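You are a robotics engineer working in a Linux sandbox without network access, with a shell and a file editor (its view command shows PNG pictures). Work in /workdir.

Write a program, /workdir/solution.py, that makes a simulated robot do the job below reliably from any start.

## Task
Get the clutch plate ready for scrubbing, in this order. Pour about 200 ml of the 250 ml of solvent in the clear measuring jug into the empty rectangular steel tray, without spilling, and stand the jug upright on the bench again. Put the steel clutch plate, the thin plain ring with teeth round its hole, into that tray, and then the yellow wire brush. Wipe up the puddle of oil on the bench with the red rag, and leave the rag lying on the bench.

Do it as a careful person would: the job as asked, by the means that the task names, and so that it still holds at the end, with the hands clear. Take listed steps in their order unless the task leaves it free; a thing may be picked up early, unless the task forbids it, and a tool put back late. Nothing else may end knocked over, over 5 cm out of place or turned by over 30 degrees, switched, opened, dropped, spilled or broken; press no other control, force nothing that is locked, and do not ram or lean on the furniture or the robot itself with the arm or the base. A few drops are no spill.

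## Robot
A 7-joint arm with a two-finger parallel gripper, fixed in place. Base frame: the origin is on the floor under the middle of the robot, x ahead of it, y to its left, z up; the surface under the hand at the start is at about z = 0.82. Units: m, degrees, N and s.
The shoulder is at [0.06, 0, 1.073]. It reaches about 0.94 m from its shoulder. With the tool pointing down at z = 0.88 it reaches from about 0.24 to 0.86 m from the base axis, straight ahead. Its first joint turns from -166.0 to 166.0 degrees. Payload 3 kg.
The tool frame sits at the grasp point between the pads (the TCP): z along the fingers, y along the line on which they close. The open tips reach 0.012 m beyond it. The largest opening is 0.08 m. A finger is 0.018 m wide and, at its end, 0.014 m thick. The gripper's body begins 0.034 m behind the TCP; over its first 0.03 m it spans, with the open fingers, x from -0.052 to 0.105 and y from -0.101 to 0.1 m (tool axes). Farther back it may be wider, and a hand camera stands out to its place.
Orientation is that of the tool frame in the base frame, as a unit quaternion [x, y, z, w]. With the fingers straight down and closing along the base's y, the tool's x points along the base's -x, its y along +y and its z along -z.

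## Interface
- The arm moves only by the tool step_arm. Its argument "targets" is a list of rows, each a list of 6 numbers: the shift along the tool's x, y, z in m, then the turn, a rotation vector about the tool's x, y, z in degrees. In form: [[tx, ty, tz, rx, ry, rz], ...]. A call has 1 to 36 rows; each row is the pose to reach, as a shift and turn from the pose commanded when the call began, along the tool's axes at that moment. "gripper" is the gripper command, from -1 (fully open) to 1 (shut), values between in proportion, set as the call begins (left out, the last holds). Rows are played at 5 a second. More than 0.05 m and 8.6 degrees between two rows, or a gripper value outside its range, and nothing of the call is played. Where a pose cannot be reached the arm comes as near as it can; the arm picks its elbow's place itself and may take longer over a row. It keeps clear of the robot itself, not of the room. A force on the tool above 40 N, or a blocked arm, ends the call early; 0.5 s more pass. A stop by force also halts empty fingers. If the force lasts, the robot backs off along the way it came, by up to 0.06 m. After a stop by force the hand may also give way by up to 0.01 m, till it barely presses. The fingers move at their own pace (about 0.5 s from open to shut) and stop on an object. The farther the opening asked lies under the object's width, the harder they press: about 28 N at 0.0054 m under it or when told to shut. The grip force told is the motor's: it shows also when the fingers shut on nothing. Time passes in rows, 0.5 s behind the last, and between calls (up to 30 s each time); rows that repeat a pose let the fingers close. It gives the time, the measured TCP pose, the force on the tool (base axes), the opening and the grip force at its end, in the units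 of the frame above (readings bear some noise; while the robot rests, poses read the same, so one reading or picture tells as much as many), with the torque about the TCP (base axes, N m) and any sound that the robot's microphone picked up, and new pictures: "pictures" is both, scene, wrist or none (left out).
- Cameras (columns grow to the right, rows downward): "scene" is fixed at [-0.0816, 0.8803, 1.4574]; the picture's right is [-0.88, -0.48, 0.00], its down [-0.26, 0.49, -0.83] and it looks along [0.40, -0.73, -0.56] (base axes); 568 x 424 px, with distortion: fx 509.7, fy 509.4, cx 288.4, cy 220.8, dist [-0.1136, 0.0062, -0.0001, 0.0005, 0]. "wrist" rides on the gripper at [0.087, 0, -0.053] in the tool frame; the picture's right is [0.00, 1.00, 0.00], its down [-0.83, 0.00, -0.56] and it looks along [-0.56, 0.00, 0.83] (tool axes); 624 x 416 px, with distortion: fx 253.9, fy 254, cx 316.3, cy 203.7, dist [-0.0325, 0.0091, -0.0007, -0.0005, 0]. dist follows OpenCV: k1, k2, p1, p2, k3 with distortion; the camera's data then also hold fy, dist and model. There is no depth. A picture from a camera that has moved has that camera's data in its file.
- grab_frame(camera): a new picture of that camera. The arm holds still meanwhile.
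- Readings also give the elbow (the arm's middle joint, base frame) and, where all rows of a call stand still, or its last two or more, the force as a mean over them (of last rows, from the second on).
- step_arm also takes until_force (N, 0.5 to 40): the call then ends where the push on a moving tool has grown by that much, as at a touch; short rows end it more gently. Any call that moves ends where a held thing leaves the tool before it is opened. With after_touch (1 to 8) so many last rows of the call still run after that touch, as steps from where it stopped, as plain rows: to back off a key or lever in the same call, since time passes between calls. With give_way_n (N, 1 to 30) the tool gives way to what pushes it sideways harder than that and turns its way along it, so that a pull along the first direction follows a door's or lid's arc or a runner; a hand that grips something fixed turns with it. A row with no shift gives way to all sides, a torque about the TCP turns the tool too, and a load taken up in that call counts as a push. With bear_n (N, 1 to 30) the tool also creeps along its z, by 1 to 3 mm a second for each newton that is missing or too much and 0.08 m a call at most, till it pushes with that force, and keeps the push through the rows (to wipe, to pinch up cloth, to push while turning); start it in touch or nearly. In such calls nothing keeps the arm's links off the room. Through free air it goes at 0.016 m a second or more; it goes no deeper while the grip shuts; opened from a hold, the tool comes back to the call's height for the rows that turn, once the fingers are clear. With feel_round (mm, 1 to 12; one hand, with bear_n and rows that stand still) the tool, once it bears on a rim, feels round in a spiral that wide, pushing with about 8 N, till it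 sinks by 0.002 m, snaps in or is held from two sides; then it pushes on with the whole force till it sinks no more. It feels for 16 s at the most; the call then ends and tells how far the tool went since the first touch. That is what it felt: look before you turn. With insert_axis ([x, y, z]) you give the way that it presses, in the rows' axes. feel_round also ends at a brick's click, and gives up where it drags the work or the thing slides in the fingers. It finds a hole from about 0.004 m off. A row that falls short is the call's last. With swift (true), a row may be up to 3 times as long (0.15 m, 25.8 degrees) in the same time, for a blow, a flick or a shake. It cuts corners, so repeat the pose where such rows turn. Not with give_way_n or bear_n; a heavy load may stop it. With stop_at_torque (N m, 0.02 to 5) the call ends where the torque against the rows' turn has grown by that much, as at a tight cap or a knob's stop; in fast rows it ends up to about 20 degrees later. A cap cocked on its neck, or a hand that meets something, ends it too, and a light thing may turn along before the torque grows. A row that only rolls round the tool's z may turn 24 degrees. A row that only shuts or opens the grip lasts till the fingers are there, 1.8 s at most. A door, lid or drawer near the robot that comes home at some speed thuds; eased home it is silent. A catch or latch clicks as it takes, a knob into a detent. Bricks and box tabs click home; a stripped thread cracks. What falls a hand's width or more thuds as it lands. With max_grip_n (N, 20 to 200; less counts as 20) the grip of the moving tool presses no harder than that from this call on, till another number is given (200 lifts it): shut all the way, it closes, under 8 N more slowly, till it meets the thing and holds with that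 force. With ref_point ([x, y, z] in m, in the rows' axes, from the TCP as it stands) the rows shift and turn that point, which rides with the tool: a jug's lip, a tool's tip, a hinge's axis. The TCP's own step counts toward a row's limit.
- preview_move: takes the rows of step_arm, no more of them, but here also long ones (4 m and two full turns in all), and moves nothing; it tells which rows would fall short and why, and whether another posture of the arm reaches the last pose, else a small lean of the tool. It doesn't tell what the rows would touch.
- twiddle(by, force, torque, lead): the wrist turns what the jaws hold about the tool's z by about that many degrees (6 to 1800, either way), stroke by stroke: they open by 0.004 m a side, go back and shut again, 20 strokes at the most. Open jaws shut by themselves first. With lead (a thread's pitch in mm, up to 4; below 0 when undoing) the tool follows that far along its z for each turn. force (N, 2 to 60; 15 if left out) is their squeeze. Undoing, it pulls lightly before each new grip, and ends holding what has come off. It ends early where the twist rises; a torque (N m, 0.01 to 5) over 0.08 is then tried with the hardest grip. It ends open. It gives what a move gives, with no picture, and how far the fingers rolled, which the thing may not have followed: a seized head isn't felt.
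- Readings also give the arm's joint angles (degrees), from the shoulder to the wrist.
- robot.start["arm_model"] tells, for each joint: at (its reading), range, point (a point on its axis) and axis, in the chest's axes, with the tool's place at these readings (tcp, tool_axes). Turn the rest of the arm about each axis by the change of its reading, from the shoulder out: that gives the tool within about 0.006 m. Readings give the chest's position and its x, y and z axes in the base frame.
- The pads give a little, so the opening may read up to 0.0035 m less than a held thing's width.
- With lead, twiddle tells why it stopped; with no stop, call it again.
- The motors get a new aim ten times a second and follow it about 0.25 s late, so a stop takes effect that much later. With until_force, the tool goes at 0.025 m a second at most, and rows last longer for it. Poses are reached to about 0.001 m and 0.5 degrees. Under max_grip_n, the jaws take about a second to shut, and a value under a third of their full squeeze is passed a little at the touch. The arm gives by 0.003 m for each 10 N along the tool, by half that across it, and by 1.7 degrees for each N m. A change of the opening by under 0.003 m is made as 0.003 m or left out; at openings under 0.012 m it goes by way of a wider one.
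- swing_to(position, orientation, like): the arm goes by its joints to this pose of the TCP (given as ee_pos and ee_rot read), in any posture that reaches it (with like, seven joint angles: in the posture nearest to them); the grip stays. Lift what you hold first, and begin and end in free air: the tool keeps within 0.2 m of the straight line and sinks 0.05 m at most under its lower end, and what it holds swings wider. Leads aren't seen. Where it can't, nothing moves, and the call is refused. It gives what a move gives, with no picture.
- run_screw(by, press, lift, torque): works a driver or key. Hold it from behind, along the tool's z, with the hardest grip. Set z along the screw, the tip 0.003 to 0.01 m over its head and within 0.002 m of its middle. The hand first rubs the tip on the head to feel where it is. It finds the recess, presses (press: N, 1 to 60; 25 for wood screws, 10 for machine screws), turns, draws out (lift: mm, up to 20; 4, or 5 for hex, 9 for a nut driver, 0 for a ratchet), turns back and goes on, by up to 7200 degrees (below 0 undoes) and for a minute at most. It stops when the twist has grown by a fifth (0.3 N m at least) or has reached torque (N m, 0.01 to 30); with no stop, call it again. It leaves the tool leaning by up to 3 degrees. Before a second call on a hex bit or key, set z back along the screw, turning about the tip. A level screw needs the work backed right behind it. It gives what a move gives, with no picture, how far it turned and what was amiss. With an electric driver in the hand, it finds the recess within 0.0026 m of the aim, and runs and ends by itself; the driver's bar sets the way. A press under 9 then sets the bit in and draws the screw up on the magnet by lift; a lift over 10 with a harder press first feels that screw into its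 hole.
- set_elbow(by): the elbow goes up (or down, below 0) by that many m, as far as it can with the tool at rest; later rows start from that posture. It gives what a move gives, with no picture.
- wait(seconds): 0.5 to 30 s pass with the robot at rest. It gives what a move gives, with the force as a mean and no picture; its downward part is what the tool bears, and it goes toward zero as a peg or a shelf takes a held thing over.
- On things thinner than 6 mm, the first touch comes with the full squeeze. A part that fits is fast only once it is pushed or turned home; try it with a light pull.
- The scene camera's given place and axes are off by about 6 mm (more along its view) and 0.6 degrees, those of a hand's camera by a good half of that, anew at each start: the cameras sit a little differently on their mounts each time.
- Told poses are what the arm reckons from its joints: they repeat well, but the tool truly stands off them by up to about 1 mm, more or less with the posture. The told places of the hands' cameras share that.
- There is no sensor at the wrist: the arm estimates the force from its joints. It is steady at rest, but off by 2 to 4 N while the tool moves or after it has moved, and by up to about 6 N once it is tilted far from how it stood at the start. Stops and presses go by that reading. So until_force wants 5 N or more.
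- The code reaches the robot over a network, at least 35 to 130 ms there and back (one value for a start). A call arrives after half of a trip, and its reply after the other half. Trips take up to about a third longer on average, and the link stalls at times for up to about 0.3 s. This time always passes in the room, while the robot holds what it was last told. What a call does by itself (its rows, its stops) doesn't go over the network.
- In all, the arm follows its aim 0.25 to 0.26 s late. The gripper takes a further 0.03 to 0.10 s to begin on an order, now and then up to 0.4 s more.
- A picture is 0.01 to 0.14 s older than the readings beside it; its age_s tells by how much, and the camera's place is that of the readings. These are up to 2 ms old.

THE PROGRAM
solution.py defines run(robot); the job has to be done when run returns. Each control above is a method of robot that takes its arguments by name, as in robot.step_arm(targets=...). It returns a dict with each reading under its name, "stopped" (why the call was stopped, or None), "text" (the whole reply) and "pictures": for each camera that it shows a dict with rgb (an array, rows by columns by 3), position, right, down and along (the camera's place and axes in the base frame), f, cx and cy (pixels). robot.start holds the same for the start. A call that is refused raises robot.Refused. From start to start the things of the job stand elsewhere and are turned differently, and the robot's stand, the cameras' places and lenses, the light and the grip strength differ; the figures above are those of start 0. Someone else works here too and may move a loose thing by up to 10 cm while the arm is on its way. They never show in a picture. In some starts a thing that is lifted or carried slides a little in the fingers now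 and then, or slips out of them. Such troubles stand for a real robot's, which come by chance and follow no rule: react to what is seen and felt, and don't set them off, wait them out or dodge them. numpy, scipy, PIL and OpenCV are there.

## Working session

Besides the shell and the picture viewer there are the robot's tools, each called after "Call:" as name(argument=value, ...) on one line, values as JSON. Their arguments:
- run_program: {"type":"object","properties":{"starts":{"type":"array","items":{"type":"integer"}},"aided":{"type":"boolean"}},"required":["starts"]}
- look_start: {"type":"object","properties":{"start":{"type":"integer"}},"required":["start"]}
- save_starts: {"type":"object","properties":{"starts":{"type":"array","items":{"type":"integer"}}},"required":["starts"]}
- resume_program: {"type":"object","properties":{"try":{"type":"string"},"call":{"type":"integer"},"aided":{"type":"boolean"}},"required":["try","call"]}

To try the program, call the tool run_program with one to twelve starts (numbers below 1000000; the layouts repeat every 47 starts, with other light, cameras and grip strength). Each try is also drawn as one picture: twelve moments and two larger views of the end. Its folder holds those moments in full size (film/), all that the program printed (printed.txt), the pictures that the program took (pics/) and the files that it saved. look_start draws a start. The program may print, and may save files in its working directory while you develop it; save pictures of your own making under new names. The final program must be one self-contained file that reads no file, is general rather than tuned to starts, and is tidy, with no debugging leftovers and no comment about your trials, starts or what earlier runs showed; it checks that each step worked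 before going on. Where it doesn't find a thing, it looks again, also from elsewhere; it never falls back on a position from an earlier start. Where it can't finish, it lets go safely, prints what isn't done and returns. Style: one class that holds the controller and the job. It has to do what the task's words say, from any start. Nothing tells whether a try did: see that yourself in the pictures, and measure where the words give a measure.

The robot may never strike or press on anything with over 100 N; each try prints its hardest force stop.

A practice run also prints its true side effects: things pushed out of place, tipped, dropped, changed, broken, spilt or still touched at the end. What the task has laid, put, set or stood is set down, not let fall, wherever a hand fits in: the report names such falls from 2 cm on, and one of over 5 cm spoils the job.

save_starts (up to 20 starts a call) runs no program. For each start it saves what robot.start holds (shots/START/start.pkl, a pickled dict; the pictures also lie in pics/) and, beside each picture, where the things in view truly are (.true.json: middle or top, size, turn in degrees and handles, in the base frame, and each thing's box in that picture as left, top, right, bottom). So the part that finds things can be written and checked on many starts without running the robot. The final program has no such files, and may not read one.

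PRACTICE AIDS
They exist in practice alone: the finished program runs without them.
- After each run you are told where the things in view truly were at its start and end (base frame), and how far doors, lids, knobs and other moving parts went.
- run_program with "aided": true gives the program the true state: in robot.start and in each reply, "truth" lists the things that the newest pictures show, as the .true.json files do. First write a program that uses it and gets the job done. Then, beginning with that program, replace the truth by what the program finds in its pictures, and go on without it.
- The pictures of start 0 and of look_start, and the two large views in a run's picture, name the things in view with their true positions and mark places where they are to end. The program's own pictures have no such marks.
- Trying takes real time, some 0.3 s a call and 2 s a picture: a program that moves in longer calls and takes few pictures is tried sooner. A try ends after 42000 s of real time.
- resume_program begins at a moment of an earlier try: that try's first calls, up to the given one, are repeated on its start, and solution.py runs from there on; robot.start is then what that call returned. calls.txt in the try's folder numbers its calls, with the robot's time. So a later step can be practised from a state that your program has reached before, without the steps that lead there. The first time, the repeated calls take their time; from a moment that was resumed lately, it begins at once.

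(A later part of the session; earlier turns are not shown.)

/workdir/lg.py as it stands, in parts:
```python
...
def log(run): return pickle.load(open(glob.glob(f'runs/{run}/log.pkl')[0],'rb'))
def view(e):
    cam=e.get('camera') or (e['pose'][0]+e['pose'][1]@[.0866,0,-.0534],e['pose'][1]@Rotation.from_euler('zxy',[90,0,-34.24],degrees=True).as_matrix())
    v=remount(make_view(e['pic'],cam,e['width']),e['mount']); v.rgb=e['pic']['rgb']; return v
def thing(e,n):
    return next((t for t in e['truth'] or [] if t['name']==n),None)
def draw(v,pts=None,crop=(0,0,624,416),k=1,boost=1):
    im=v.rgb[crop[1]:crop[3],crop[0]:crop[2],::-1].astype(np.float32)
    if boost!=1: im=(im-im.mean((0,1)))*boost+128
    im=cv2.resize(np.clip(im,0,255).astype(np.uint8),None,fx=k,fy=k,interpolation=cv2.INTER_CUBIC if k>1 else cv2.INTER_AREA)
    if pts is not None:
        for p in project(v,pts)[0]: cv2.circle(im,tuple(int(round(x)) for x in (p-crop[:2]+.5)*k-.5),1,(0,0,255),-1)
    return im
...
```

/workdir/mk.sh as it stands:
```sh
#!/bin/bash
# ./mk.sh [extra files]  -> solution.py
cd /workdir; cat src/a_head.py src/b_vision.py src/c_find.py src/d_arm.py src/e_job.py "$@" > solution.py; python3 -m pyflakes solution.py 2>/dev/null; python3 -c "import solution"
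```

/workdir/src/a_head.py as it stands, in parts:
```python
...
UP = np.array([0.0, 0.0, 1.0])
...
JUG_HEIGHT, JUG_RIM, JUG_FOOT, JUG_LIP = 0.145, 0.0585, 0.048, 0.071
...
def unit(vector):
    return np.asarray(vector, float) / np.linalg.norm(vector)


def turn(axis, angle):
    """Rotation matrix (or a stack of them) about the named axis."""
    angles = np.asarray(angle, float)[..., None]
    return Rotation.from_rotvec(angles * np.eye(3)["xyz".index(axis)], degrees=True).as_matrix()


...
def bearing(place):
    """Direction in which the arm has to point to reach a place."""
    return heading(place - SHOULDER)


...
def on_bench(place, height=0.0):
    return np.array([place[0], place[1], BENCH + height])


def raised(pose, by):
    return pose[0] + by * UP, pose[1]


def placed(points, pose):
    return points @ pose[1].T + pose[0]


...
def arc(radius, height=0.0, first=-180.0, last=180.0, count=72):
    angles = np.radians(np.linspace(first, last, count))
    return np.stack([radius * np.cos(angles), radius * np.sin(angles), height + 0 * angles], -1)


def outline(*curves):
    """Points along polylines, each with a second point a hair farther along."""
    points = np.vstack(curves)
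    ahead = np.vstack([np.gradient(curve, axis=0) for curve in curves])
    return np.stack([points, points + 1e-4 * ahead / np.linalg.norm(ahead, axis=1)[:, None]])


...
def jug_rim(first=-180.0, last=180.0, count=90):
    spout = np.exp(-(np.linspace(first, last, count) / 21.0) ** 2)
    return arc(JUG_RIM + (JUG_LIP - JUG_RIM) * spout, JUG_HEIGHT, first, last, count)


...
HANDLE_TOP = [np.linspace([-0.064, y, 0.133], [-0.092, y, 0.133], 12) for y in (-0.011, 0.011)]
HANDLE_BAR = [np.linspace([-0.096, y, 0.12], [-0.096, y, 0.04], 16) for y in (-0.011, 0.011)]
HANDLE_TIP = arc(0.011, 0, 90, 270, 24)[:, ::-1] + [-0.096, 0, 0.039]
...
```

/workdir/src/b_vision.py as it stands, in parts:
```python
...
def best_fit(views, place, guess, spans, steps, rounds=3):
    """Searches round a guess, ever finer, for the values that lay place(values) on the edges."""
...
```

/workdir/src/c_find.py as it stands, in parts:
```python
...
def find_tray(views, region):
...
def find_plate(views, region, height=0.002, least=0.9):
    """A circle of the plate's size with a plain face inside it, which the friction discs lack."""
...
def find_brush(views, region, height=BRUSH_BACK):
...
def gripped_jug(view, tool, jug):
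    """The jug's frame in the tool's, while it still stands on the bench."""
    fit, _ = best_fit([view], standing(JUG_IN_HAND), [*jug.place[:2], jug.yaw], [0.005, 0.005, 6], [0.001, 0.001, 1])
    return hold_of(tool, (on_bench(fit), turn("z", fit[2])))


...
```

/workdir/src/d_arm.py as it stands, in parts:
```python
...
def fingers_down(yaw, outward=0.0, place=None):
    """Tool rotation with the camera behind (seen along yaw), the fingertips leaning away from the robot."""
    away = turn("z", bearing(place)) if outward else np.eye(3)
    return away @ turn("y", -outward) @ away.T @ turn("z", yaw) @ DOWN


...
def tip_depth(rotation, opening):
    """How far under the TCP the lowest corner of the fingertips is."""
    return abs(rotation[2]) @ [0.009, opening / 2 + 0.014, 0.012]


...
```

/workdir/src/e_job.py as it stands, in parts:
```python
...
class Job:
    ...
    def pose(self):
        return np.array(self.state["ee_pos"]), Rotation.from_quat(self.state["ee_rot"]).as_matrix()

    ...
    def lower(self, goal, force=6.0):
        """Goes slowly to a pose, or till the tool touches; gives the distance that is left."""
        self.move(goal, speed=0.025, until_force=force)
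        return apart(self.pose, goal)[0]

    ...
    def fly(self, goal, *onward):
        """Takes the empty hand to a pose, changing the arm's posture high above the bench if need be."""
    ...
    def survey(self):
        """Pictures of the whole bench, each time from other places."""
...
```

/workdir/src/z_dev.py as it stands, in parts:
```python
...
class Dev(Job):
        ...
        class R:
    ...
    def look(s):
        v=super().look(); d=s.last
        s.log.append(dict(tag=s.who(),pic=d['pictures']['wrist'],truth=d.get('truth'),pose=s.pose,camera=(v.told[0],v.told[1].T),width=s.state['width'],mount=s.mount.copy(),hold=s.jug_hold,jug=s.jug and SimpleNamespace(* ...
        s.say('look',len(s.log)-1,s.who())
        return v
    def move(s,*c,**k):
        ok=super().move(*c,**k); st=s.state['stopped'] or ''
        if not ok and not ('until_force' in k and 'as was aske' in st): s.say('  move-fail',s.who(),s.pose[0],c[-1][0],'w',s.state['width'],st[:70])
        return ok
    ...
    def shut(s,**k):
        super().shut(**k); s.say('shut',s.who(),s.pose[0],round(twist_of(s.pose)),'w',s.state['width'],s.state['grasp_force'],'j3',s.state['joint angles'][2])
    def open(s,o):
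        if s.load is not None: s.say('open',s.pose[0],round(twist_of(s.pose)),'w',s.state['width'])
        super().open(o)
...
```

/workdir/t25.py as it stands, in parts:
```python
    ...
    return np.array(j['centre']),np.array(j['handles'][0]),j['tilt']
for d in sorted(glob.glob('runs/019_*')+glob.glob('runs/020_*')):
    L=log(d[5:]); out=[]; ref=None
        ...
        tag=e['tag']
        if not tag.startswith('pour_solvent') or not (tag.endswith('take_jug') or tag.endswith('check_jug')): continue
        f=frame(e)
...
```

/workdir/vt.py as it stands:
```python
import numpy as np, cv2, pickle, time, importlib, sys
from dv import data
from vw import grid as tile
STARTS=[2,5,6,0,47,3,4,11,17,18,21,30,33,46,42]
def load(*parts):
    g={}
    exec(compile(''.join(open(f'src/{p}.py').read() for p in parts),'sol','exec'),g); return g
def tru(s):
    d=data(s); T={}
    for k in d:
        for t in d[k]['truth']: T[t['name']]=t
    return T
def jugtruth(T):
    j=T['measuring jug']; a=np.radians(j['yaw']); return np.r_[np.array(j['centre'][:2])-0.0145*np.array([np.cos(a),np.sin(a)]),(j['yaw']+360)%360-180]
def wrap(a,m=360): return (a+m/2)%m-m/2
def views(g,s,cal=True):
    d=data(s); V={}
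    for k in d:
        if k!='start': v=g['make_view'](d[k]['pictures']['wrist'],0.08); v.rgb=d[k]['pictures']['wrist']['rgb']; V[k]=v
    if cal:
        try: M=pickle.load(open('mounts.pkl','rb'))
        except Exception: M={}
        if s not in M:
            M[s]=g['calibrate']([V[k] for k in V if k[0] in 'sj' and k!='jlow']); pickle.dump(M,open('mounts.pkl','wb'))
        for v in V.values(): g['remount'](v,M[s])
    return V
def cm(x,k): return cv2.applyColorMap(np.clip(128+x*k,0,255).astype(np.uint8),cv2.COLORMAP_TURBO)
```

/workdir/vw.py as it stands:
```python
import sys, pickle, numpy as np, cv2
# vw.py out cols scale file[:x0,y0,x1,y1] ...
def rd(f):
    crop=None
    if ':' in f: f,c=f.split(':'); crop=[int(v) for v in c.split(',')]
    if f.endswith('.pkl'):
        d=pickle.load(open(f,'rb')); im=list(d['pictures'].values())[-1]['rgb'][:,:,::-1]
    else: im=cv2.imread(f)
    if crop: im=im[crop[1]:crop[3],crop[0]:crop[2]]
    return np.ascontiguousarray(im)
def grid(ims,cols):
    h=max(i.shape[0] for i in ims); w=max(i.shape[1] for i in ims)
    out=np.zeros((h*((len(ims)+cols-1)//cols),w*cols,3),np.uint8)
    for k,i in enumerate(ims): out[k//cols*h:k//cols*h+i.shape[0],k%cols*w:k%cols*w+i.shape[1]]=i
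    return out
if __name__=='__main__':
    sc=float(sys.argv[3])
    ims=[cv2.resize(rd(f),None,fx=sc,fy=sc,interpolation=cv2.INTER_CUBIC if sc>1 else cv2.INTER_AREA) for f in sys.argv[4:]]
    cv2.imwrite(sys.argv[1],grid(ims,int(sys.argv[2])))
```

```bash
cd /workdir
python3 - <<'E'
from lg import *
for s in (0,14,24,25,13):
    L=log(f'021_start{s}'); out=[]
    for i,e in enumerate(L):
        if e['tag'].endswith('put_in_tray'):
            t=thing(e,'steel clutch plate')
            if t: out.append('%d:%d/%.1f'%(i,t['tilt'],(t['centre'][2]-e['pose'][0][2])*1e3))
        elif out and out[-1]!='\n': out.append('\n')
    print(s,*out)
L=log('021_start24'); idx=[i for i,e in enumerate(L) if e['tag'].endswith('put_in_tray')]
L2=log('021_start23'); i2=[i for i,e in enumerate(L2) if e['tag'].endswith('pick_up')]
ims=[draw(view(L[idx[0]]),None,crop=(212,220,412,360),k=3),draw(view(L[idx[3]]),None,crop=(212,220,412,360),k=3),draw(view(L2[i2[1]]),None,crop=(212,80,412,220),k=3)]
cv2.imwrite('tmp/a.png',tile(ims,2))
E
```

```text
0 7:0/-11.7 8:0/-10.7 9:0/-11.6 10:0/-11.1 11:0/-11.4 12:0/-11.3 13:0/-11.9 
 16:1/-11.1 17:1/-10.8 18:1/-10.7 19:1/-10.8 20:1/-10.3 21:1/-10.5 22:1/-10.5 
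 25:0/-11.7 26:0/-10.7 27:0/-11.8 28:0/-11.1 29:0/-11.1 30:0/-10.9 31:0/-11.4 
 34:0/-11.5 35:0/-11.1 36:0/-10.7 37:0/-11.2 38:0/-11.1 39:0/-11.0 40:0/-11.7
14 7:0/-11.2 8:0/-11.3 9:0/-11.6 10:0/-11.8 11:0/-11.8 12:2/-79.1 
 15:0/-11.1 16:0/-11.2 17:0/-12.0 18:0/-11.8 19:0/-11.9 20:0/-11.2 21:0/-12.0 
 24:0/-11.0 25:0/-10.6 26:0/-11.1 27:0/-11.7 28:0/-11.8 29:0/-11.2 30:0/-11.6 
 33:0/-11.1 34:0/-11.2 35:0/-10.6 36:0/-11.3 37:0/-11.8 38:0/-11.8 39:0/-11.4
24 7:0/-11.3 8:2/-80.3 
 11:0/-11.9 12:0/-11.7 13:0/-11.2 14:0/-11.3 15:0/-11.1 16:0/-11.8 17:0/-11.5 
 20:0/-11.9 21:0/-11.3 22:0/-12.1 23:0/-11.5 24:0/-11.8 25:0/-11.5 26:0/-11.2 
 29:0/-11.0 30:0/-11.1 31:0/-10.4 32:0/-82.5
25 7:0/-11.1 8:0/-10.8 9:0/-12.2 10:0/-11.2 11:0/-11.6 12:0/-11.4 13:0/-11.5 
 16:0/-10.9 17:0/-10.8 18:0/-11.2 19:0/-10.7 20:0/-11.5 21:0/-10.8 22:0/-10.8 
 25:0/-10.8 26:0/-11.3 27:0/-11.3 28:0/-11.4 29:0/-11.3 30:0/-11.5 31:0/-11.8 
 34:1/-10.9 35:1/-11.3 36:1/-10.9 37:1/-11.6 38:0/-81.3
13 7:0/-12.2 8:0/-12.3 9:0/-12.4 10:0/-12.5 11:0/-12.1 12:0/-12.0 13:0/-12.0 
 16:0/-11.8 17:0/-12.0 18:0/-12.1 19:0/-12.2 20:0/-12.5 21:0/-12.6 22:0/-12.3 
 27:0/-12.9 28:0/-12.1 29:0/-12.8 30:0/-12.6 31:0/-12.5 32:0/-12.9 33:0/-12.7
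```

View /workdir/tmp/a.png

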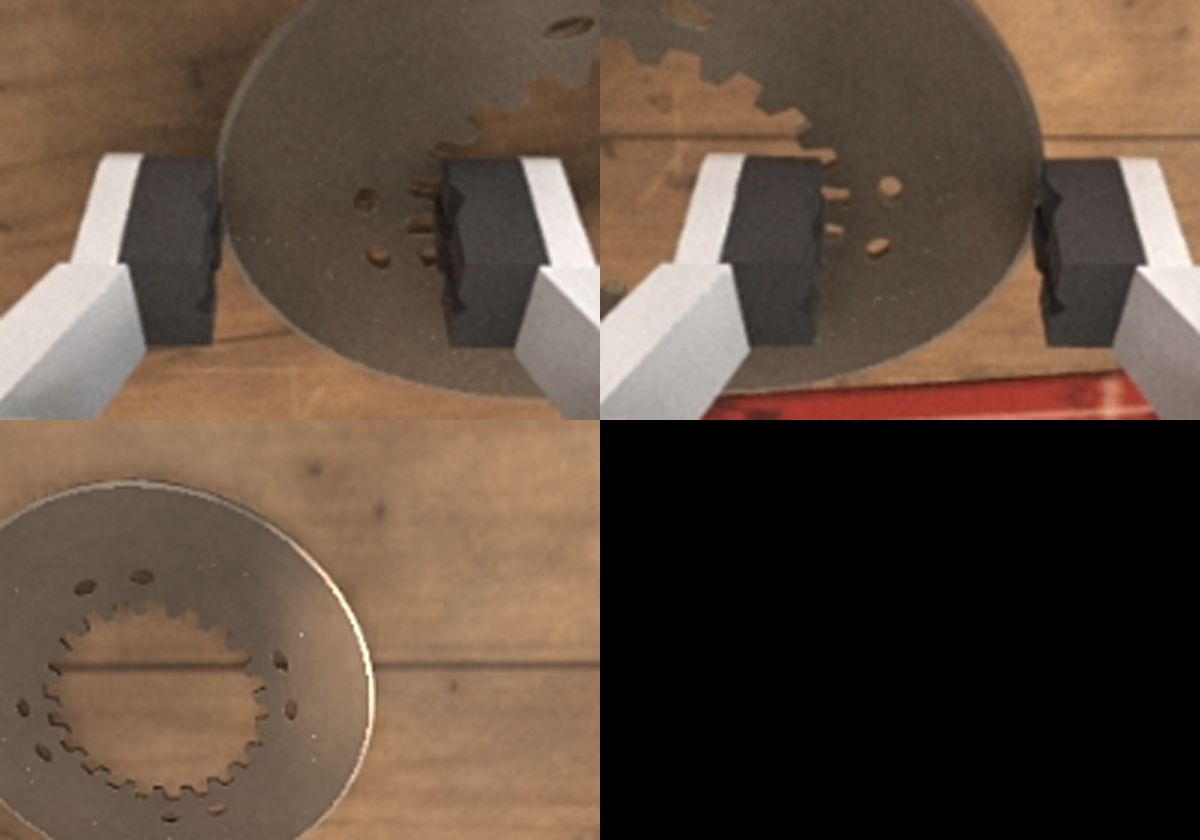

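```bash
cd /workdir && cat > tmp/x4.py <<'E'
class X(Dev):
    def where(s,name):
        s.look(); t=[t for t in s.log[-1]['truth'] if t['name']==name]
        return t[0] if t else None
    def shake(s,b,n=4):
        a=s.pose; d=turn('z',-45)[:,0]*.05; R=a[1]
        return all(s.move((a[0]+d,R),(a[0]-d,R),speed=.2) for _ in range(n)) and s.move(b,speed=.2)
    def run(s):
        s.survey(); s.tray=find_tray(s.views,s.bench); p=find_plate(s.views,s.bench).place; home=p.copy(); br=find_brush(s.views,s.bench)
        s.fly((p+.12*UP,fingers_down(bearing(p)+45))); res={}; rng=np.random.default_rng(int(abs(p[0])*1e4))
        V=('still','pitch20','roll+','roll-','flip','pitch5')
        for n in range(24):
            t=s.where('steel clutch plate')
            if not t: print('unseen'); break
            v=V[n%6]; p=on_bench(t['centre']); R=fingers_down(45+rng.uniform(-35,35)); side=1 if v=='flip' else -1
            place=p+side*.04*R[:,1]
            if 'pitch' in v:
                a=-float(v[5:]); R=R@turn('y',a); c=min((R@[x,0,.012] for x in (-.009,.009)),key=lambda q:q[2]); place=place-[c[0],c[1],0]
            if 'roll' in v: R=R@turn('x',.7 if '+' in v else -.7)
            g=(place+tip_depth(R,.046)*UP,R)
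            s.open(.046); s.move(raised(g,.006)); s.move(raised(g,-.003),speed=.012,until_force=6); s.shut()
            z1,w=s.pose[0][2],s.state['width']; r='ok'
            if not .024<w<.033: r='MISS'
            elif not s.move(raised(s.pose,.025),speed=.05): r='LIFT'
            else:
                b=(s.pose[0]+home-p,R)
                if v=='still':
                    s.state=s.robot.wait(seconds=12)
                    if s.state['width']<.02: r='LATE'
                elif not s.shake(b): r='LATE'
                if r=='ok': s.move(raised(s.pose,-.024),speed=.08)
            res.setdefault(v,[]).append('%s(%.1f)'%(r,w*1e3))
            s.open(.046); s.move((home+.12*UP,fingers_down(bearing(home)+45)))
        for v in res: print(v,*res[v])
        s.fly((br.place+.14*UP,fingers_down(bearing(br.place)))); out=[]
        for n in range(8):
            t=s.where('yellow wire brush'); yaw=min((t['yaw']+k*180 for k in (-1,0,1)),key=lambda y:abs(y-bearing(br.place)-45)); g=(on_bench(t['centre'],.015),fingers_down(yaw))
            s.open(.04); s.move(raised(g,.1)); s.move(raised(g,.02)); s.lower(g); s.shut()
            ok=s.move(raised(s.pose,.025),speed=.05) and s.shake(s.pose); t=s.where('yellow wire brush')
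            out.append('%.1f/%d'%((t['centre'][2]-s.pose[0][2])*1e3,t['tilt']) if ok else 'LOST')
            s.lower(raised(s.pose,-.024)); s.open(.04); s.move(raised(s.pose,.12))
        print('brush',*out)
Dev=X
E
./mk.sh src/z_dev.py tmp/x4.py
```

```text
(no output)
```

Call:
run_program(starts=[13,24,25,23], aided=true)

```text
start 13: the program ran to its end; ended at 639 s after 393 calls; force stops 6, the hardest at 40 N; side effects: none; picture: runs/023_start13/film.png
truly, at the start (base frame, m): measuring jug middle [0.131, 0.453, 0.892], turned -142.0 degrees; wash tray middle [0.587, 0.29, 0.847], turned 135.0 degrees; workbench top top [0.593, 0.338, 0.82], turned -45.0 degrees; steel clutch plate middle [0.563, -0.048, 0.821], turned 157.0 degrees; yellow wire brush middle [0.254, 0.314, 0.826], turned 176.0 degrees; red rag middle [0.806, 0.142, 0.823], its own corners [[0.833, -0.021, 0.821], [0.962, 0.157, 0.821], [0.778, 0.302, 0.821], [0.642, 0.122, 0.821]], 99% lying open
truly, at the end (base frame, m): measuring jug middle [0.131, 0.453, 0.892], turned -142.0 degrees; wash tray middle [0.587, 0.29, 0.847], turned 135.0 degrees; workbench top top [0.593, 0.338, 0.82], turned -45.0 degrees; steel clutch plate middle [0.562, -0.05, 0.821], turned 160.0 degrees; yellow wire brush middle [0.344, 0.228, 0.827], turned 180.0 degrees; red rag middle [0.806, 0.142, 0.823], its own corners [[0.833, -0.021, 0.821], [0.962, 0.157, 0.821], [0.778, 0.302, 0.821], [0.642, 0.122, 0.821]], 99% lying open; friction disc middle [0.38, 0.508, 0.828], turned 71.0 degrees; friction disc middle [0.378, 0.51, 0.825], turned 58.0 degrees; friction disc middle [0.377, 0.511, 0.822], turned 45.0 degrees; clutch hub middle [0.67, 0.416, 0.837], turned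 45.0 degrees
truly, parts that move: right workbench drawer slides from 0 (shut) to 545 (open) mm: 0 at the start, 0 to 0 on the way, 0 at the end
still ok(29.8) ok(29.8) ok(30.0) ok(28.6)
pitch20 LATE(28.4) MISS(0.0) LIFT(28.4) MISS(0.0)
roll+ ok(28.8) LATE(28.8) LATE(28.6) MISS(0.0)
roll- MISS(0.0) ok(28.8) MISS(0.0) MISS(0.0)
flip ok(29.4) ok(29.2) ok(28.8) ok(29.2)
pitch5 MISS(0.0) LIFT(28.4) MISS(0.0) ok(28.6)
brush LOST -9.4/4 -9.6/6 LOST -8.5/6 LOST -6.1/92 -7.7/91

start 24: the program ran to its end; ended at 657 s after 390 calls; force stops 2, the hardest at 40 N; side effects: none; picture: runs/023_start24/film.png
truly, at the start (base frame, m): measuring jug middle [0.265, 0.372, 0.892], turned -154.0 degrees; wash tray middle [0.622, 0.325, 0.847], turned 135.0 degrees; workbench top top [0.628, 0.373, 0.82], turned -45.0 degrees; steel clutch plate middle [0.651, -0.09, 0.821], turned -48.0 degrees; yellow wire brush middle [0.442, 0.252, 0.826], turned 4.0 degrees; red rag middle [0.841, 0.177, 0.823], its own corners [[0.868, 0.014, 0.821], [0.998, 0.192, 0.821], [0.813, 0.338, 0.821], [0.677, 0.158, 0.821]], 99% lying open
truly, at the end (base frame, m): measuring jug middle [0.265, 0.372, 0.892], turned -154.0 degrees; wash tray middle [0.622, 0.325, 0.847], turned 135.0 degrees; workbench top top [0.628, 0.373, 0.82], turned -45.0 degrees; steel clutch plate middle [0.675, -0.107, 0.821], turned -117.0 degrees; yellow wire brush middle [0.433, 0.252, 0.826], turned 1.0 degrees; red rag middle [0.841, 0.177, 0.823], its own corners [[0.868, 0.014, 0.821], [0.998, 0.192, 0.821], [0.813, 0.338, 0.821], [0.677, 0.158, 0.821]], 99% lying open; friction disc middle [0.415, 0.544, 0.828], turned 71.0 degrees; friction disc middle [0.414, 0.545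, 0.825], turned 58.0 degrees; friction disc middle [0.412, 0.547, 0.822], turned 45.0 degrees; clutch hub middle [0.706, 0.451, 0.837], turned 45.0 degrees; clutch basket middle [0.518, 0.667, 0.84], turned 45.0 degrees
still ok(29.1) ok(29.1) LATE(29.4) ok(29.1)
pitch20 MISS(0.0) MISS(0.0) ok(28.3) ok(28.0)
roll+ ok(29.1) MISS(0.0) MISS(0.0) LATE(28.6)
roll- MISS(0.0) LIFT(29.7) LATE(29.1) MISS(0.0)
flip LATE(28.6) LATE(30.0) ok(28.6) LATE(28.6)
pitch5 ok(29.4) MISS(0.0) MISS(0.0) MISS(0.0)
brush -9.1/6 -9.9/3 -8.5/5 -10.5/6 -9.1/3 -9.9/3 -9.6/5 -8.8/5

start 25: the program ran to its end; ended at 624 s after 380 calls; force stops 6, the hardest at 40 N; side effects: none; picture: runs/023_start25/film.png
truly, at the start (base frame, m): measuring jug middle [0.125, 0.481, 0.892], turned 122.0 degrees; wash tray middle [0.552, 0.325, 0.847], turned 135.0 degrees; workbench top top [0.557, 0.373, 0.82], turned -45.0 degrees; steel clutch plate middle [0.542, -0.091, 0.821], turned -60.0 degrees; yellow wire brush middle [0.277, 0.182, 0.826], turned -38.0 degrees; red rag middle [0.771, 0.177, 0.823], its own corners [[0.798, 0.014, 0.821], [0.927, 0.192, 0.821], [0.743, 0.338, 0.821], [0.606, 0.158, 0.821]], 99% lying open
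truly, at the end (base frame, m): measuring jug middle [0.125, 0.481, 0.892], turned 122.0 degrees; wash tray middle [0.552, 0.325, 0.847], turned 135.0 degrees; workbench top top [0.557, 0.373, 0.82], turned -45.0 degrees; steel clutch plate middle [0.543, -0.092, 0.821], turned -52.0 degrees; yellow wire brush middle [0.244, 0.217, 0.826], turned -35.0 degrees; red rag middle [0.771, 0.177, 0.823], its own corners [[0.798, 0.014, 0.821], [0.927, 0.192, 0.821], [0.743, 0.338, 0.821], [0.606, 0.158, 0.821]], 99% lying open; friction disc middle [0.344, 0.544, 0.828], turned 71.0 degrees; friction disc middle [0.343, 0.545, 0.825], turned 58.0 degrees; friction disc middle [0.342, 0.547, 0.822], turned 45.0 degrees
still ok(29.1) ok(29.0) ok(28.9) ok(29.2)
pitch20 MISS(0.0) MISS(0.0) ok(28.1) MISS(0.0)
roll+ MISS(0.0) MISS(0.0) MISS(0.0) ok(29.2)
roll- MISS(8.4) LIFT(28.8) MISS(0.0) LIFT(29.0)
flip ok(29.8) ok(28.5) ok(29.7) ok(28.4)
pitch5 MISS(0.0) MISS(0.0) MISS(0.0) ok(27.4)
brush -10.5/4 LOST -8.5/5 -8.6/5 -10.3/4 -8.0/5 -9.7/5 LOST

start 23: the program ran to its end; ended at 656 s after 386 calls; force stops 3, the hardest at 40 N; side effects: none; picture: runs/023_start23/film.png
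truly, at the start (base frame, m): measuring jug middle [0.294, 0.334, 0.892], turned 42.0 degrees; wash tray middle [0.587, 0.29, 0.847], turned 135.0 degrees; workbench top top [0.593, 0.338, 0.82], turned -45.0 degrees; steel clutch plate middle [0.634, -0.012, 0.821], turned -118.0 degrees; yellow wire brush middle [0.395, 0.131, 0.826], turned -59.0 degrees; red rag middle [0.806, 0.142, 0.823], its own corners [[0.833, -0.022, 0.821], [0.963, 0.157, 0.821], [0.778, 0.302, 0.821], [0.642, 0.122, 0.821]], 99% lying open; friction disc middle [0.38, 0.508, 0.828], turned 71.0 degrees
truly, at the end (base frame, m): measuring jug middle [0.294, 0.334, 0.892], turned 42.0 degrees; wash tray middle [0.587, 0.29, 0.847], turned 135.0 degrees; workbench top top [0.593, 0.338, 0.82], turned -45.0 degrees; steel clutch plate middle [0.629, -0.014, 0.821], turned -138.0 degrees; yellow wire brush middle [0.392, 0.131, 0.826], turned -61.0 degrees; red rag middle [0.806, 0.142, 0.823], its own corners [[0.833, -0.022, 0.821], [0.963, 0.157, 0.821], [0.778, 0.302, 0.821], [0.642, 0.122, 0.821]], 99% lying open; friction disc middle [0.38, 0.508, 0.828], turned 71.0 degrees; friction disc middle [0.378, 0.51, 0.825], turned 58.0 degrees; friction disc middle [0.377, 0.511, 0.822], turned 45.0 degrees; clutch hub middle [0.67, 0.416, 0.837], turned 45.0 degrees
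truly, parts that move: right workbench drawer slides from 0 (shut) to 545 (open) mm: 0 at the start, 0 to 0 on the way, 0 at the end
still ok(28.9) ok(29.1) ok(28.9) ok(28.9)
pitch20 MISS(0.0) ok(28.1) MISS(0.0) ok(28.1)
roll+ MISS(0.0) MISS(0.0) MISS(8.0) MISS(0.0)
roll- LIFT(29.1) LIFT(28.9) LIFT(29.6) MISS(0.0)
flip ok(28.7) ok(28.9) ok(28.9) ok(28.9)
pitch5 ok(28.9) MISS(0.0) MISS(2.1) MISS(0.0)
brush -8.2/6 -9.4/6 -9.0/6 -10.1/5 -9.4/5 -8.6/5 -8.6/5 -9.1/5
```

```bash
cd /workdir
for s in 13 25; do echo == $s; grep -v ' look ' runs/023_start$s/events.txt | tail -22 | sed 's/the commanded pose is//' | cut -c1-150; done; python3 - <<'E'
from lg import *
L=log('023_start13'); print(thing(L[-3],'yellow wire brush'),thing(L[-16],'yellow wire brush'))
ims=[draw(view(L[i]),None,crop=(132,60,492,400),k=1.2) for i in (-16,-13,-11,-4,-3,-1)]
cv2.imwrite('tmp/a.png',tile(ims,3))
E
```

```text
== 13
  294   move-fail  [0.559, -0.026, 0.858] [0.558, -0.026, 0.858] w 0.0 stopped in row 10: the held thing left the tool; 
  303 shut  [0.541, -0.046, 0.835] 21 w 0.0 18.7 j3 -1.0
  314 shut  [0.496, -0.022, 0.833] 81 w 0.029 26.7 j3 4.3
  338 shut  [0.6, -0.049, 0.836] 85 w 0.0 0.1 j3 6.6
  348 shut  [0.586, -0.083, 0.833] 44 w 0.029 26.9 j3 -1.6
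  363   move-fail  [0.587, -0.082, 0.835] [0.586, -0.082, 0.834] w 0.0 stopped in row 3: the held thing left the tool;  
  372 shut  [0.599, -0.068, 0.837] 64 w 0.0 0.0 j3 12.1
  382 shut  [0.584, -0.07, 0.835] 51 w 0.0 21.1 j3 -1.9
  392 shut  [0.594, -0.056, 0.835] 75 w 0.0 20.7 j3 1.4
  402 shut  [0.539, -0.037, 0.833] 76 w 0.029 26.7 j3 1.2
  424 shut  [0.584, -0.082, 0.836] 34 w 0.029 0.0 j3 -1.3
  460 shut  [0.253, 0.314, 0.836] 118 w 0.014 27.0 j3 -18.0
  466   move-fail  [0.226, 0.345, 0.861] [0.219, 0.35, 0.861] w 0.0 stopped in row 10: the held thing left the tool; 
  479 shut  [0.287, 0.294, 0.835] 124 w 0.014 27.2 j3 -16.9
  504 shut  [0.29, 0.294, 0.835] 124 w 0.014 26.7 j3 -12.5
  528 shut  [0.292, 0.293, 0.836] 124 w 0.014 26.8 j3 -6.1
  537   move-fail  [0.258, 0.328, 0.86] [0.257, 0.328, 0.86] w 0.0 stopped in row 10: the held thing left the tool; 
  556 shut  [0.305, 0.28, 0.835] -41 w 0.014 27.9 j3 25.0
  581 shut  [0.307, 0.281, 0.836] -41 w 0.014 27.2 j3 27.1
  584   move-fail  [0.331, 0.259, 0.86] [0.272, 0.316, 0.86] w 0.0 stopped in row 5: the held thing left the tool;  
  596 shut  [0.344, 0.214, 0.835] -36 w 0.007 27.0 j3 23.8
  621 shut  [0.344, 0.221, 0.835] -37 w 0.007 27.4 j3 24.4
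== 25
  278 shut  [0.567, -0.129, 0.834] 47 w 0.0 28.3 j3 -5.7
  288 shut  [0.525, -0.092, 0.832] 67 w 0.03 36.0 j3 -3.9
  310 shut  [0.567, -0.12, 0.834] 43 w 0.0 25.7 j3 -3.2
  320 shut  [0.574, -0.111, 0.832] 59 w 0.029 36.5 j3 -3.8
  345 shut  [0.584, -0.098, 0.836] 78 w 0.0 27.5 j3 5.5
  356 shut  [0.58, -0.102, 0.832] 80 w 0.029 35.8 j3 -2.4
  380 shut  [0.57, -0.122, 0.833] 57 w 0.029 35.9 j3 -5.9
  381   move-fail  [0.57, -0.122, 0.845] [0.57, -0.122, 0.858] w 0.0 stopped in row 3: the held thing left the tool;  
  391 shut  [0.509, -0.076, 0.832] 77 w 0.028 35.5 j3 -4.1
  414 shut  [0.573, -0.113, 0.834] 57 w 0.027 0.1 j3 -3.0
  447 shut  [0.277, 0.182, 0.836] 102 w 0.014 36.1 j3 65.8
  473 shut  [0.275, 0.184, 0.835] 101 w 0.014 36.2 j3 66.4
  474   move-fail  [0.275, 0.184, 0.859] [0.275, 0.184, 0.86] w 0.0 stopped in row 5: the held thing left the tool;  
  487 shut  [0.273, 0.184, 0.835] 102 w 0.014 36.1 j3 66.8
  512 shut  [0.271, 0.184, 0.835] 103 w 0.014 36.1 j3 69.7
  530   move-fail  [0.271, 0.184, 0.872] [0.271, 0.184, 0.956] w 0.04 
  532   move-fail  [0.271, 0.184, 0.875] [0.273, 0.185, 0.935] w 0.04 
  536 shut  [0.273, 0.185, 0.835] 104 w 0.014 35.5 j3 71.7
  562 shut  [0.271, 0.187, 0.834] 104 w 0.014 36.2 j3 67.8
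  587 shut  [0.271, 0.188, 0.835] 103 w 0.014 36.1 j3 67.2
  612 shut  [0.27, 0.188, 0.835] 103 w 0.014 36.3 j3 69.4
  619   move-fail  [0.236, 0.223, 0.86] [0.236, 0.223, 0.86] w 0.0 stopped in row 10: the held thing left the tool; 
{'name': 'yellow wire brush', 'centre': [0.344, 0.22, 0.854], 'size': [0.19, 0.016, 0.022], 'yaw': -179.0, 'tilt': 92, 'foot_top_z': [0.845, 0.862]} {'name': 'yellow wire brush', 'centre': [0.254, 0.314, 0.826], 'size': [0.19, 0.016, 0.022], 'yaw': 176.0, 'tilt': 5, 'foot_top_z': [0.806, 0.846]}
```

View /workdir/tmp/a.png

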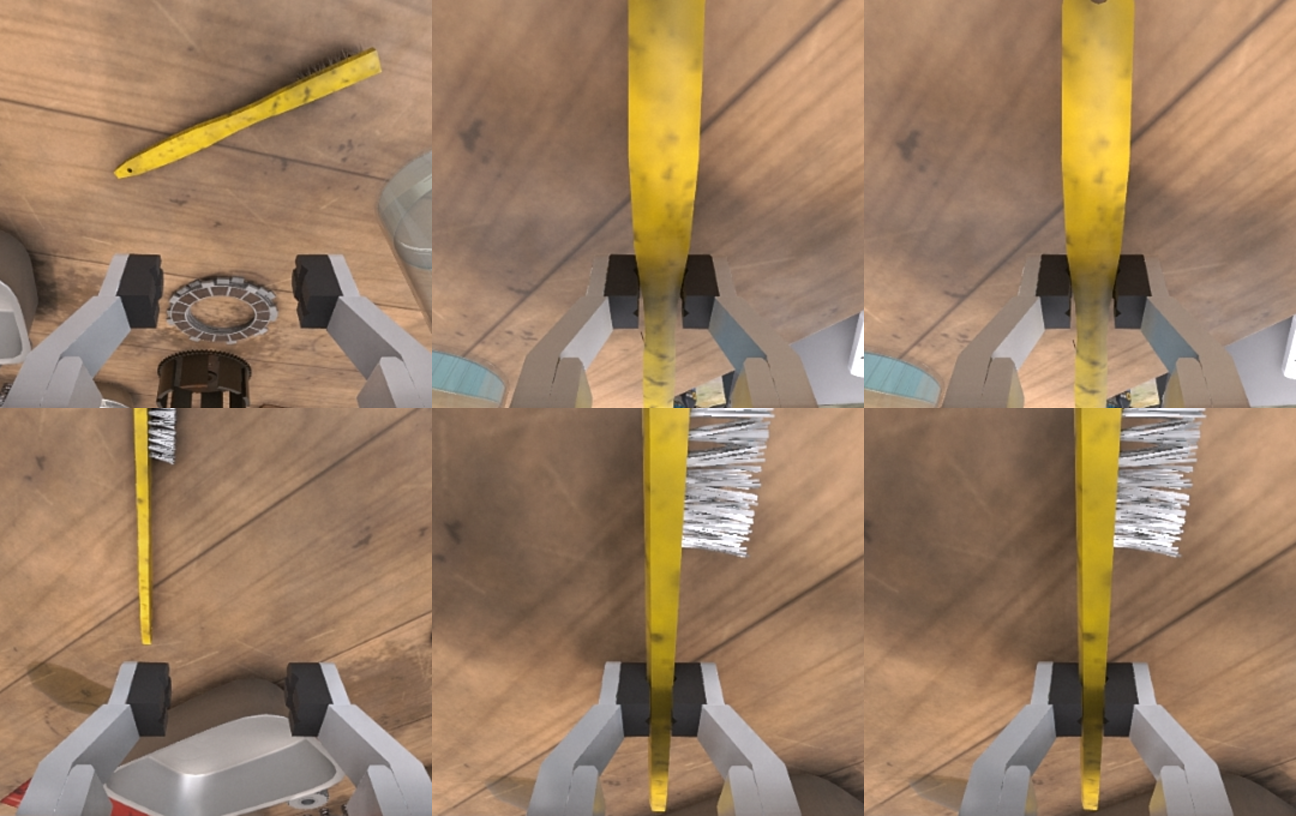

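```bash
cd /workdir
cat > t26.py <<'E'
from lg import *
import glob
def true_frame(e):
    "true jug frame from truth centre + handle point + tilt"
    j=thing(e,'measuring jug')
    if not j or 'handles' not in j: return None
    c,h=np.array(j['centre']),np.array(j['handles'][0]); y=e['pose'][1][:,1]
    d=c-h; d-=y*(d@y); a0=np.arctan2(HZ,HX)
    u=unit(d); x=Rotation.from_rotvec(y*a0).apply(u); R=np.c_[x,y,np.cross(x,y)]
    t=np.degrees(np.arctan2(-R[2,0],R[2,2])); R=R@turn('y',0.5*(j['tilt']-abs(t))*np.sign(t))
    return c-R@[-.0145,0,.0725],R
L=log('020_start12'); j=thing(L[9],'measuring jug'); d=np.array(j['centre'])-j['handles'][0]; HX,HZ=np.hypot(*d[:2]),d[2]
def held(run):
    L=log(run); out=[]
    for e in L:
        if e['tag'].startswith('pour_solvent') and e['tag'].endswith('check_jug') and e['hold'] is not None: out.append(e)
    return out
if __name__=='__main__':
    print(HX,HZ); ims=[]
    for run,k in (('020_start12',0),('020_start10',0),('020_start16',0),('020_start12',4),('020_start10',4),('020_start16',4)):
        e=held(run)[k]; F=true_frame(e); v=view(e)
        pts=np.vstack([jug_rim(count=80),arc(JUG_FOOT,.001,count=50),HANDLE_TIP[::2],*HANDLE_TOP,*HANDLE_BAR])
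        ims.append(draw(v,placed(pts,F),crop=(172,76,452,416),k=1.5,boost=1.5))
    cv2.imwrite('tmp/a.png',tile(ims,3))
E
python3 t26.py
```

```text
0.0802246844805263 -0.008000000000000007
```

View /workdir/tmp/a.png

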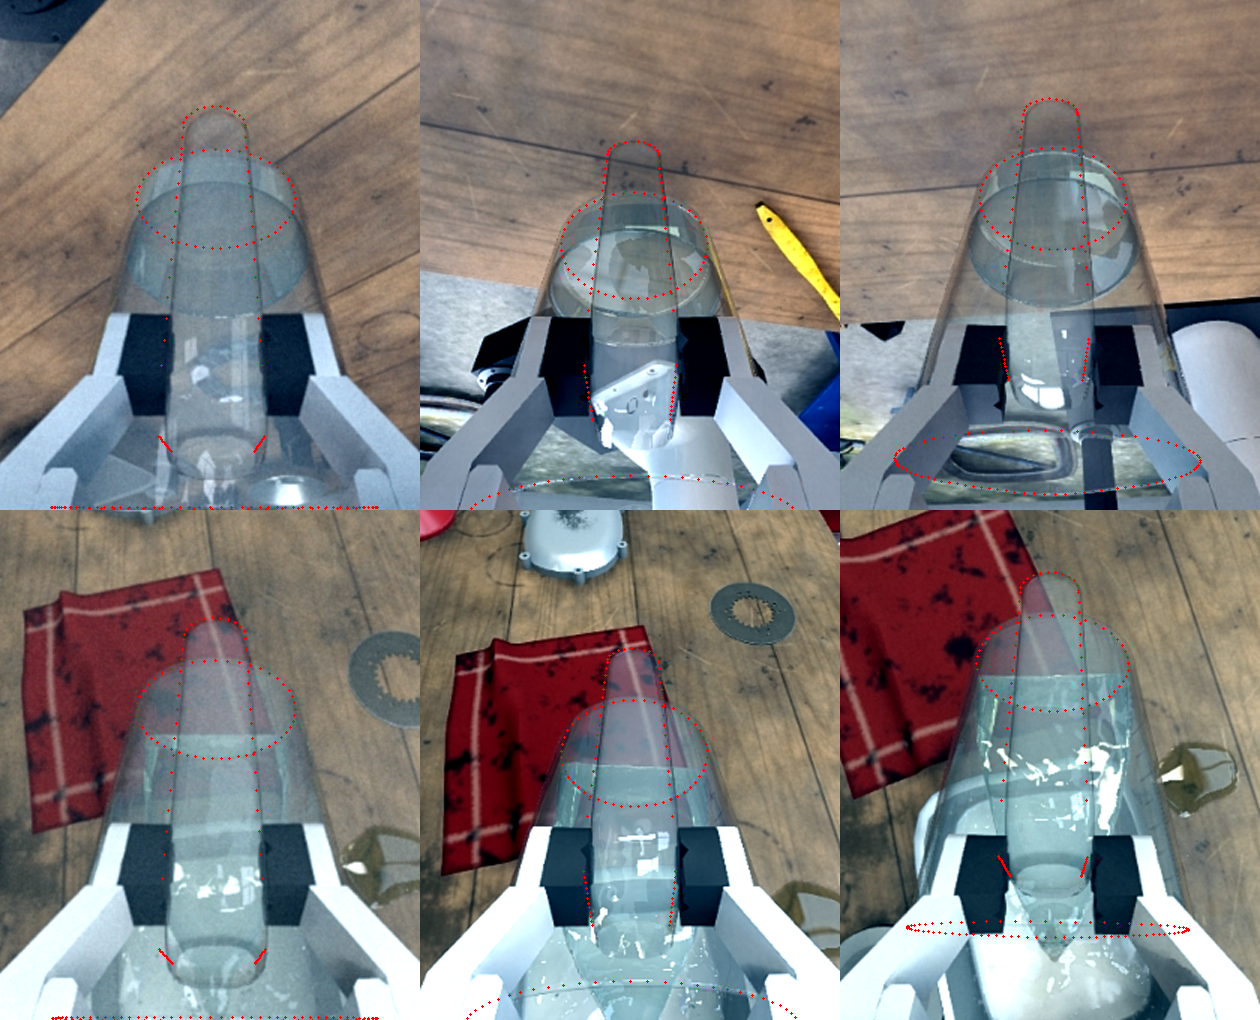

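```bash
cd /workdir && cat > t27.py <<'E'
from t26 import *
from multiprocessing import Pool
import time
def side(a,z0=.008,z1=.085,n=14):
    z=np.linspace(z0,z1,n); r=JUG_FOOT+(JUG_RIM-JUG_FOOT)*z/JUG_HEIGHT
    return np.c_[r*np.cos(np.radians(a)),r*np.sin(np.radians(a)),z]
base=[HANDLE_TIP, arc(JUG_FOOT, 0.001, 105, 255, 48), *[s[6::2] for s in HANDLE_BAR]]
SH={'base':outline(*base),'sil':outline(*base,side(105),side(-105)),'sil2':outline(*base[:2],*[s[4:] for s in HANDLE_BAR],side(105,n=24),side(-105,n=24))}
def fit(v,tool,hold,shape,slide):
    def frames(x):
        R=turn('y',x[...,0])@turn('z',x[...,1]); p=hold[0]-x[...,2,None]*hold[1][:,2]
        return (R@p[...,None])[...,0],R@hold[1]
    def place(x):
        p,R=frames(x); return placed(shape@np.swapaxes(R,1,2)[:,None]+p[:,None,None],tool)
    f,s=best_fit([v],place,[20,0,.012*slide],[32,2,.018*slide],[.5,1,.003])
    return frames(f),f,s
def tilt(tool,h): R=tool[1]@h[1]; return np.degrees(np.arctan2(-R[2,0],R[2,2]))
def f(run):
    L=log(run); out=[]
    for i,e in enumerate(L):
        if not e['tag'].startswith('pour_solvent'): continue
        if e['tag'].endswith('take_jug'): h0=gripped_jug(view(e),e['pose'],e['jug']); F0=true_frame(e); g0=(e['pose'][0]-F0[0])@F0[1]
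        if e['tag'].endswith('check_jug'):
            F=true_frame(e)
            if F is None: continue
            v=view(e); g=(e['pose'][0]-F[0])@F[1]-g0; tt=np.degrees(np.arctan2(-F[1][2,0],F[1][2,2])); row=[tt,g[0]*1e3,g[2]*1e3]
            for k,sl in (('base',0),('base',1),('sil',0),('sil',1),('sil2',1)):
                h,x,s=fit(v,e['pose'],h0,SH[k],sl); row+=[tilt(e['pose'],h)-tt,x[2]*1e3,s]
            out.append(row)
    return np.array(out)
if __name__=='__main__':
    runs=[d[5:] for d in sorted(glob.glob('runs/019_*')+glob.glob('runs/020_*'))]
    t=time.time()
    with Pool(8) as P: R=P.map(f,runs)
    print(time.time()-t); pickle.dump((runs,R),open('tmp/r27.pkl','wb')); A=np.vstack(R); slid=np.hypot(A[:,1],A[:,2])>8
    for n,k in enumerate(('base0','base1','sil0','sil1','sil2')):
        B=A[:,3+3*n:6+3*n]
        for nm,m in (('up',~slid&(A[:,0]<45)),('tip',~slid&(A[:,0]>60))):
            print(k,nm,'tilt %.1f+-%.1f max %.1f'%(B[m,0].mean(),B[m,0].std(),abs(B[m,0]).max()),'slide %.1f+-%.1f [%.0f %.0f]'%(B[m,1].mean(),B[m,1].std(),B[m,1].min(),B[m,1].max()),'sup %.2f min %.2f'%(B[m,2].mean(),B[m,2].min()))
    np.set_printoptions(precision=1); print(A[slid][:,[0,1,2,3,6,7,12,13,15,16]])
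E
python3 t27.py
```

```text
43.64571738243103
base0 up tilt 0.5+-0.6 max 1.9 slide 0.0+-0.0 [0 0] sup 0.66 min 0.50
base0 tip tilt 1.4+-0.5 max 2.2 slide 0.0+-0.0 [0 0] sup 0.70 min 0.45
base1 up tilt 0.8+-1.3 max 3.7 slide -1.0+-2.6 [-6 5] sup 0.66 min 0.51
base1 tip tilt 3.0+-1.0 max 4.5 slide -3.9+-2.4 [-8 4] sup 0.72 min 0.46
sil0 up tilt 0.5+-0.6 max 1.9 slide 0.0+-0.0 [0 0] sup 0.67 min 0.51
sil0 tip tilt 1.4+-0.6 max 2.2 slide 0.0+-0.0 [0 0] sup 0.71 min 0.50
sil1 up tilt 0.8+-1.2 max 3.6 slide -1.0+-2.5 [-7 5] sup 0.67 min 0.53
sil1 tip tilt 2.7+-1.0 max 4.5 slide -3.4+-2.4 [-8 3] sup 0.72 min 0.50
sil2 up tilt 0.8+-1.2 max 3.1 slide -0.9+-2.5 [-6 5] sup 0.66 min 0.52
sil2 tip tilt 2.7+-1.6 max 7.6 slide -3.4+-3.5 [-8 18] sup 0.71 min 0.54
[[  1.7  -0.4  14.9   5.3   2.2  10.    2.2  10.    0.6  16.3]
 [ 32.8   1.   15.9   5.9  -1.   25.7  -1.   25.7  -1.   25.7]
 [ 44.   -0.3  15.6   5.5   0.1  19.7   0.1  19.7  -0.8  23. ]
 [ 61.9  -0.   15.7   6.2   1.9  14.    1.7  14.3   0.8  17.7]
 [ 67.8   0.4  15.6   6.1  -1.5  32.7  -1.   30.7  -1.5  32.7]
 [ 71.9   0.5  15.7   6.3   2.8  11.7   2.7  12.    2.7  11.3]
 [ -6.2   0.3  15.7   0.1   0.5  17.3  -0.8  22.3   1.1  15.3]
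 [ 10.9   5.1  22.1   8.1   2.1  22.3   2.2  22.    2.3  21.7]
 [ 41.5   1.8  21.3   2.5   0.4  22.    0.4  22.3   1.9  21. ]
 [ 47.    2.5  21.9   2.4   0.9  21.    0.9  21.    0.6  22.7]
 [ 65.5   2.2  21.5   8.    3.1  17.    2.9  17.3   2.9  17.7]
 [ 65.9   1.2  21.6   7.5   0.7  23.7   0.6  24.    0.5  24. ]
 [ 69.5   2.4  21.    9.6   1.8  23.    1.7  23.    1.1  25. ]
 [ 33.7  -0.7  13.8 -76.6 -77.1   1.3 -12.2  28.7 -12.2  28.7]]
```

```bash
cd /workdir
grep -h "40 N" runs/023_*/events.txt runs/022_*/events.txt | cut -c1-330 | sed -n '1,4p;18,21p'; python3 - <<'E'
import glob,json,numpy as np
out=[]
for f in glob.glob('shots/*/pics/*.true.json')+glob.glob('shots/*/*.true.json'):
    d=json.load(open(f)); d=d if isinstance(d,list) else d.get('things',d)
    for t in d:
        if isinstance(t,dict) and t.get('name') in('steel clutch plate','yellow wire brush'): out.append((t['name'][:5],f.split('/')[1],round(float(np.hypot(t['centre'][0]-.06,t['centre'][1])),3)))
for n in ('steel','yello'):
    o=sorted(set((r,s) for k,s,r in out if k==n)); print(n,len(o),o[:6],o[-6:])
E
```

```text
  240   move-fail  [0.601, -0.05, 0.836] [0.6, -0.05, 0.86] w 0.0 stopped in row 2: the force on the tool passed its limit at 40 N (the 
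steel 60 [(0.343, '31'), (0.357, '18'), (0.377, '30'), (0.381, '34'), (0.411, '39'), (0.439, '45')] [(0.738, '16'), (0.738, '56'), (0.738, '9'), (0.757, '46'), (0.777, '5'), (0.777, '52')]
yello 60 [(0.283, '25'), (0.287, '12'), (0.287, '59'), (0.293, '0'), (0.293, '47'), (0.297, '31')] [(0.444, '45'), (0.458, '24'), (0.498, '40'), (0.524, '5'), (0.524, '52'), (0.639, '17')]
```

```bash
cd /workdir && grep -v 'step_arm$\|grab_frame$\|preview_move$' runs/023_start13/calls.txt | head -12 | cut -c1-200; ls runs/023_start13; grep -c "40 N" runs/02[23]_*/events.txt; grep -h "40 N" runs/021_start30/events.txt runs/020_start16/events.txt | cut -c1-300
```

```text
4 4.6 s swing_to
16 16.3 s swing_to
25 29.2 s swing_to
34 52.0 s wait
98 161.2 s wait
160 264.0 s wait
217 362.3 s wait
272 445.7 s swing_to
calls.txt
events.txt
film
film.png
log.pkl
pics
printed.txt
solution.py
runs/022_start12/events.txt:0
runs/022_start13/events.txt:0
runs/022_start14/events.txt:0
runs/022_start23/events.txt:0
runs/022_start24/events.txt:0
runs/022_start25/events.txt:0
runs/023_start13/events.txt:1
runs/023_start23/events.txt:0
runs/023_start24/events.txt:0
runs/023_start25/events.txt:0
   40   move-fail put_plate_in_tray/put_in_tray/pick_up/lower [0.464, -0.009, 0.832] [0.464, -0.008, 0.829] w 0.046 stopped in row 9: the force on the tool passed its limit at 40 N (the 
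  164   move-fail pour_solvent/pour_solvent/stand_jug [0.428, 0.164, 1.009] [0.423, 0.167, 0.969] w 0.022 stopped in row 27: the force on the tool passed its limit at 40 N (the
```

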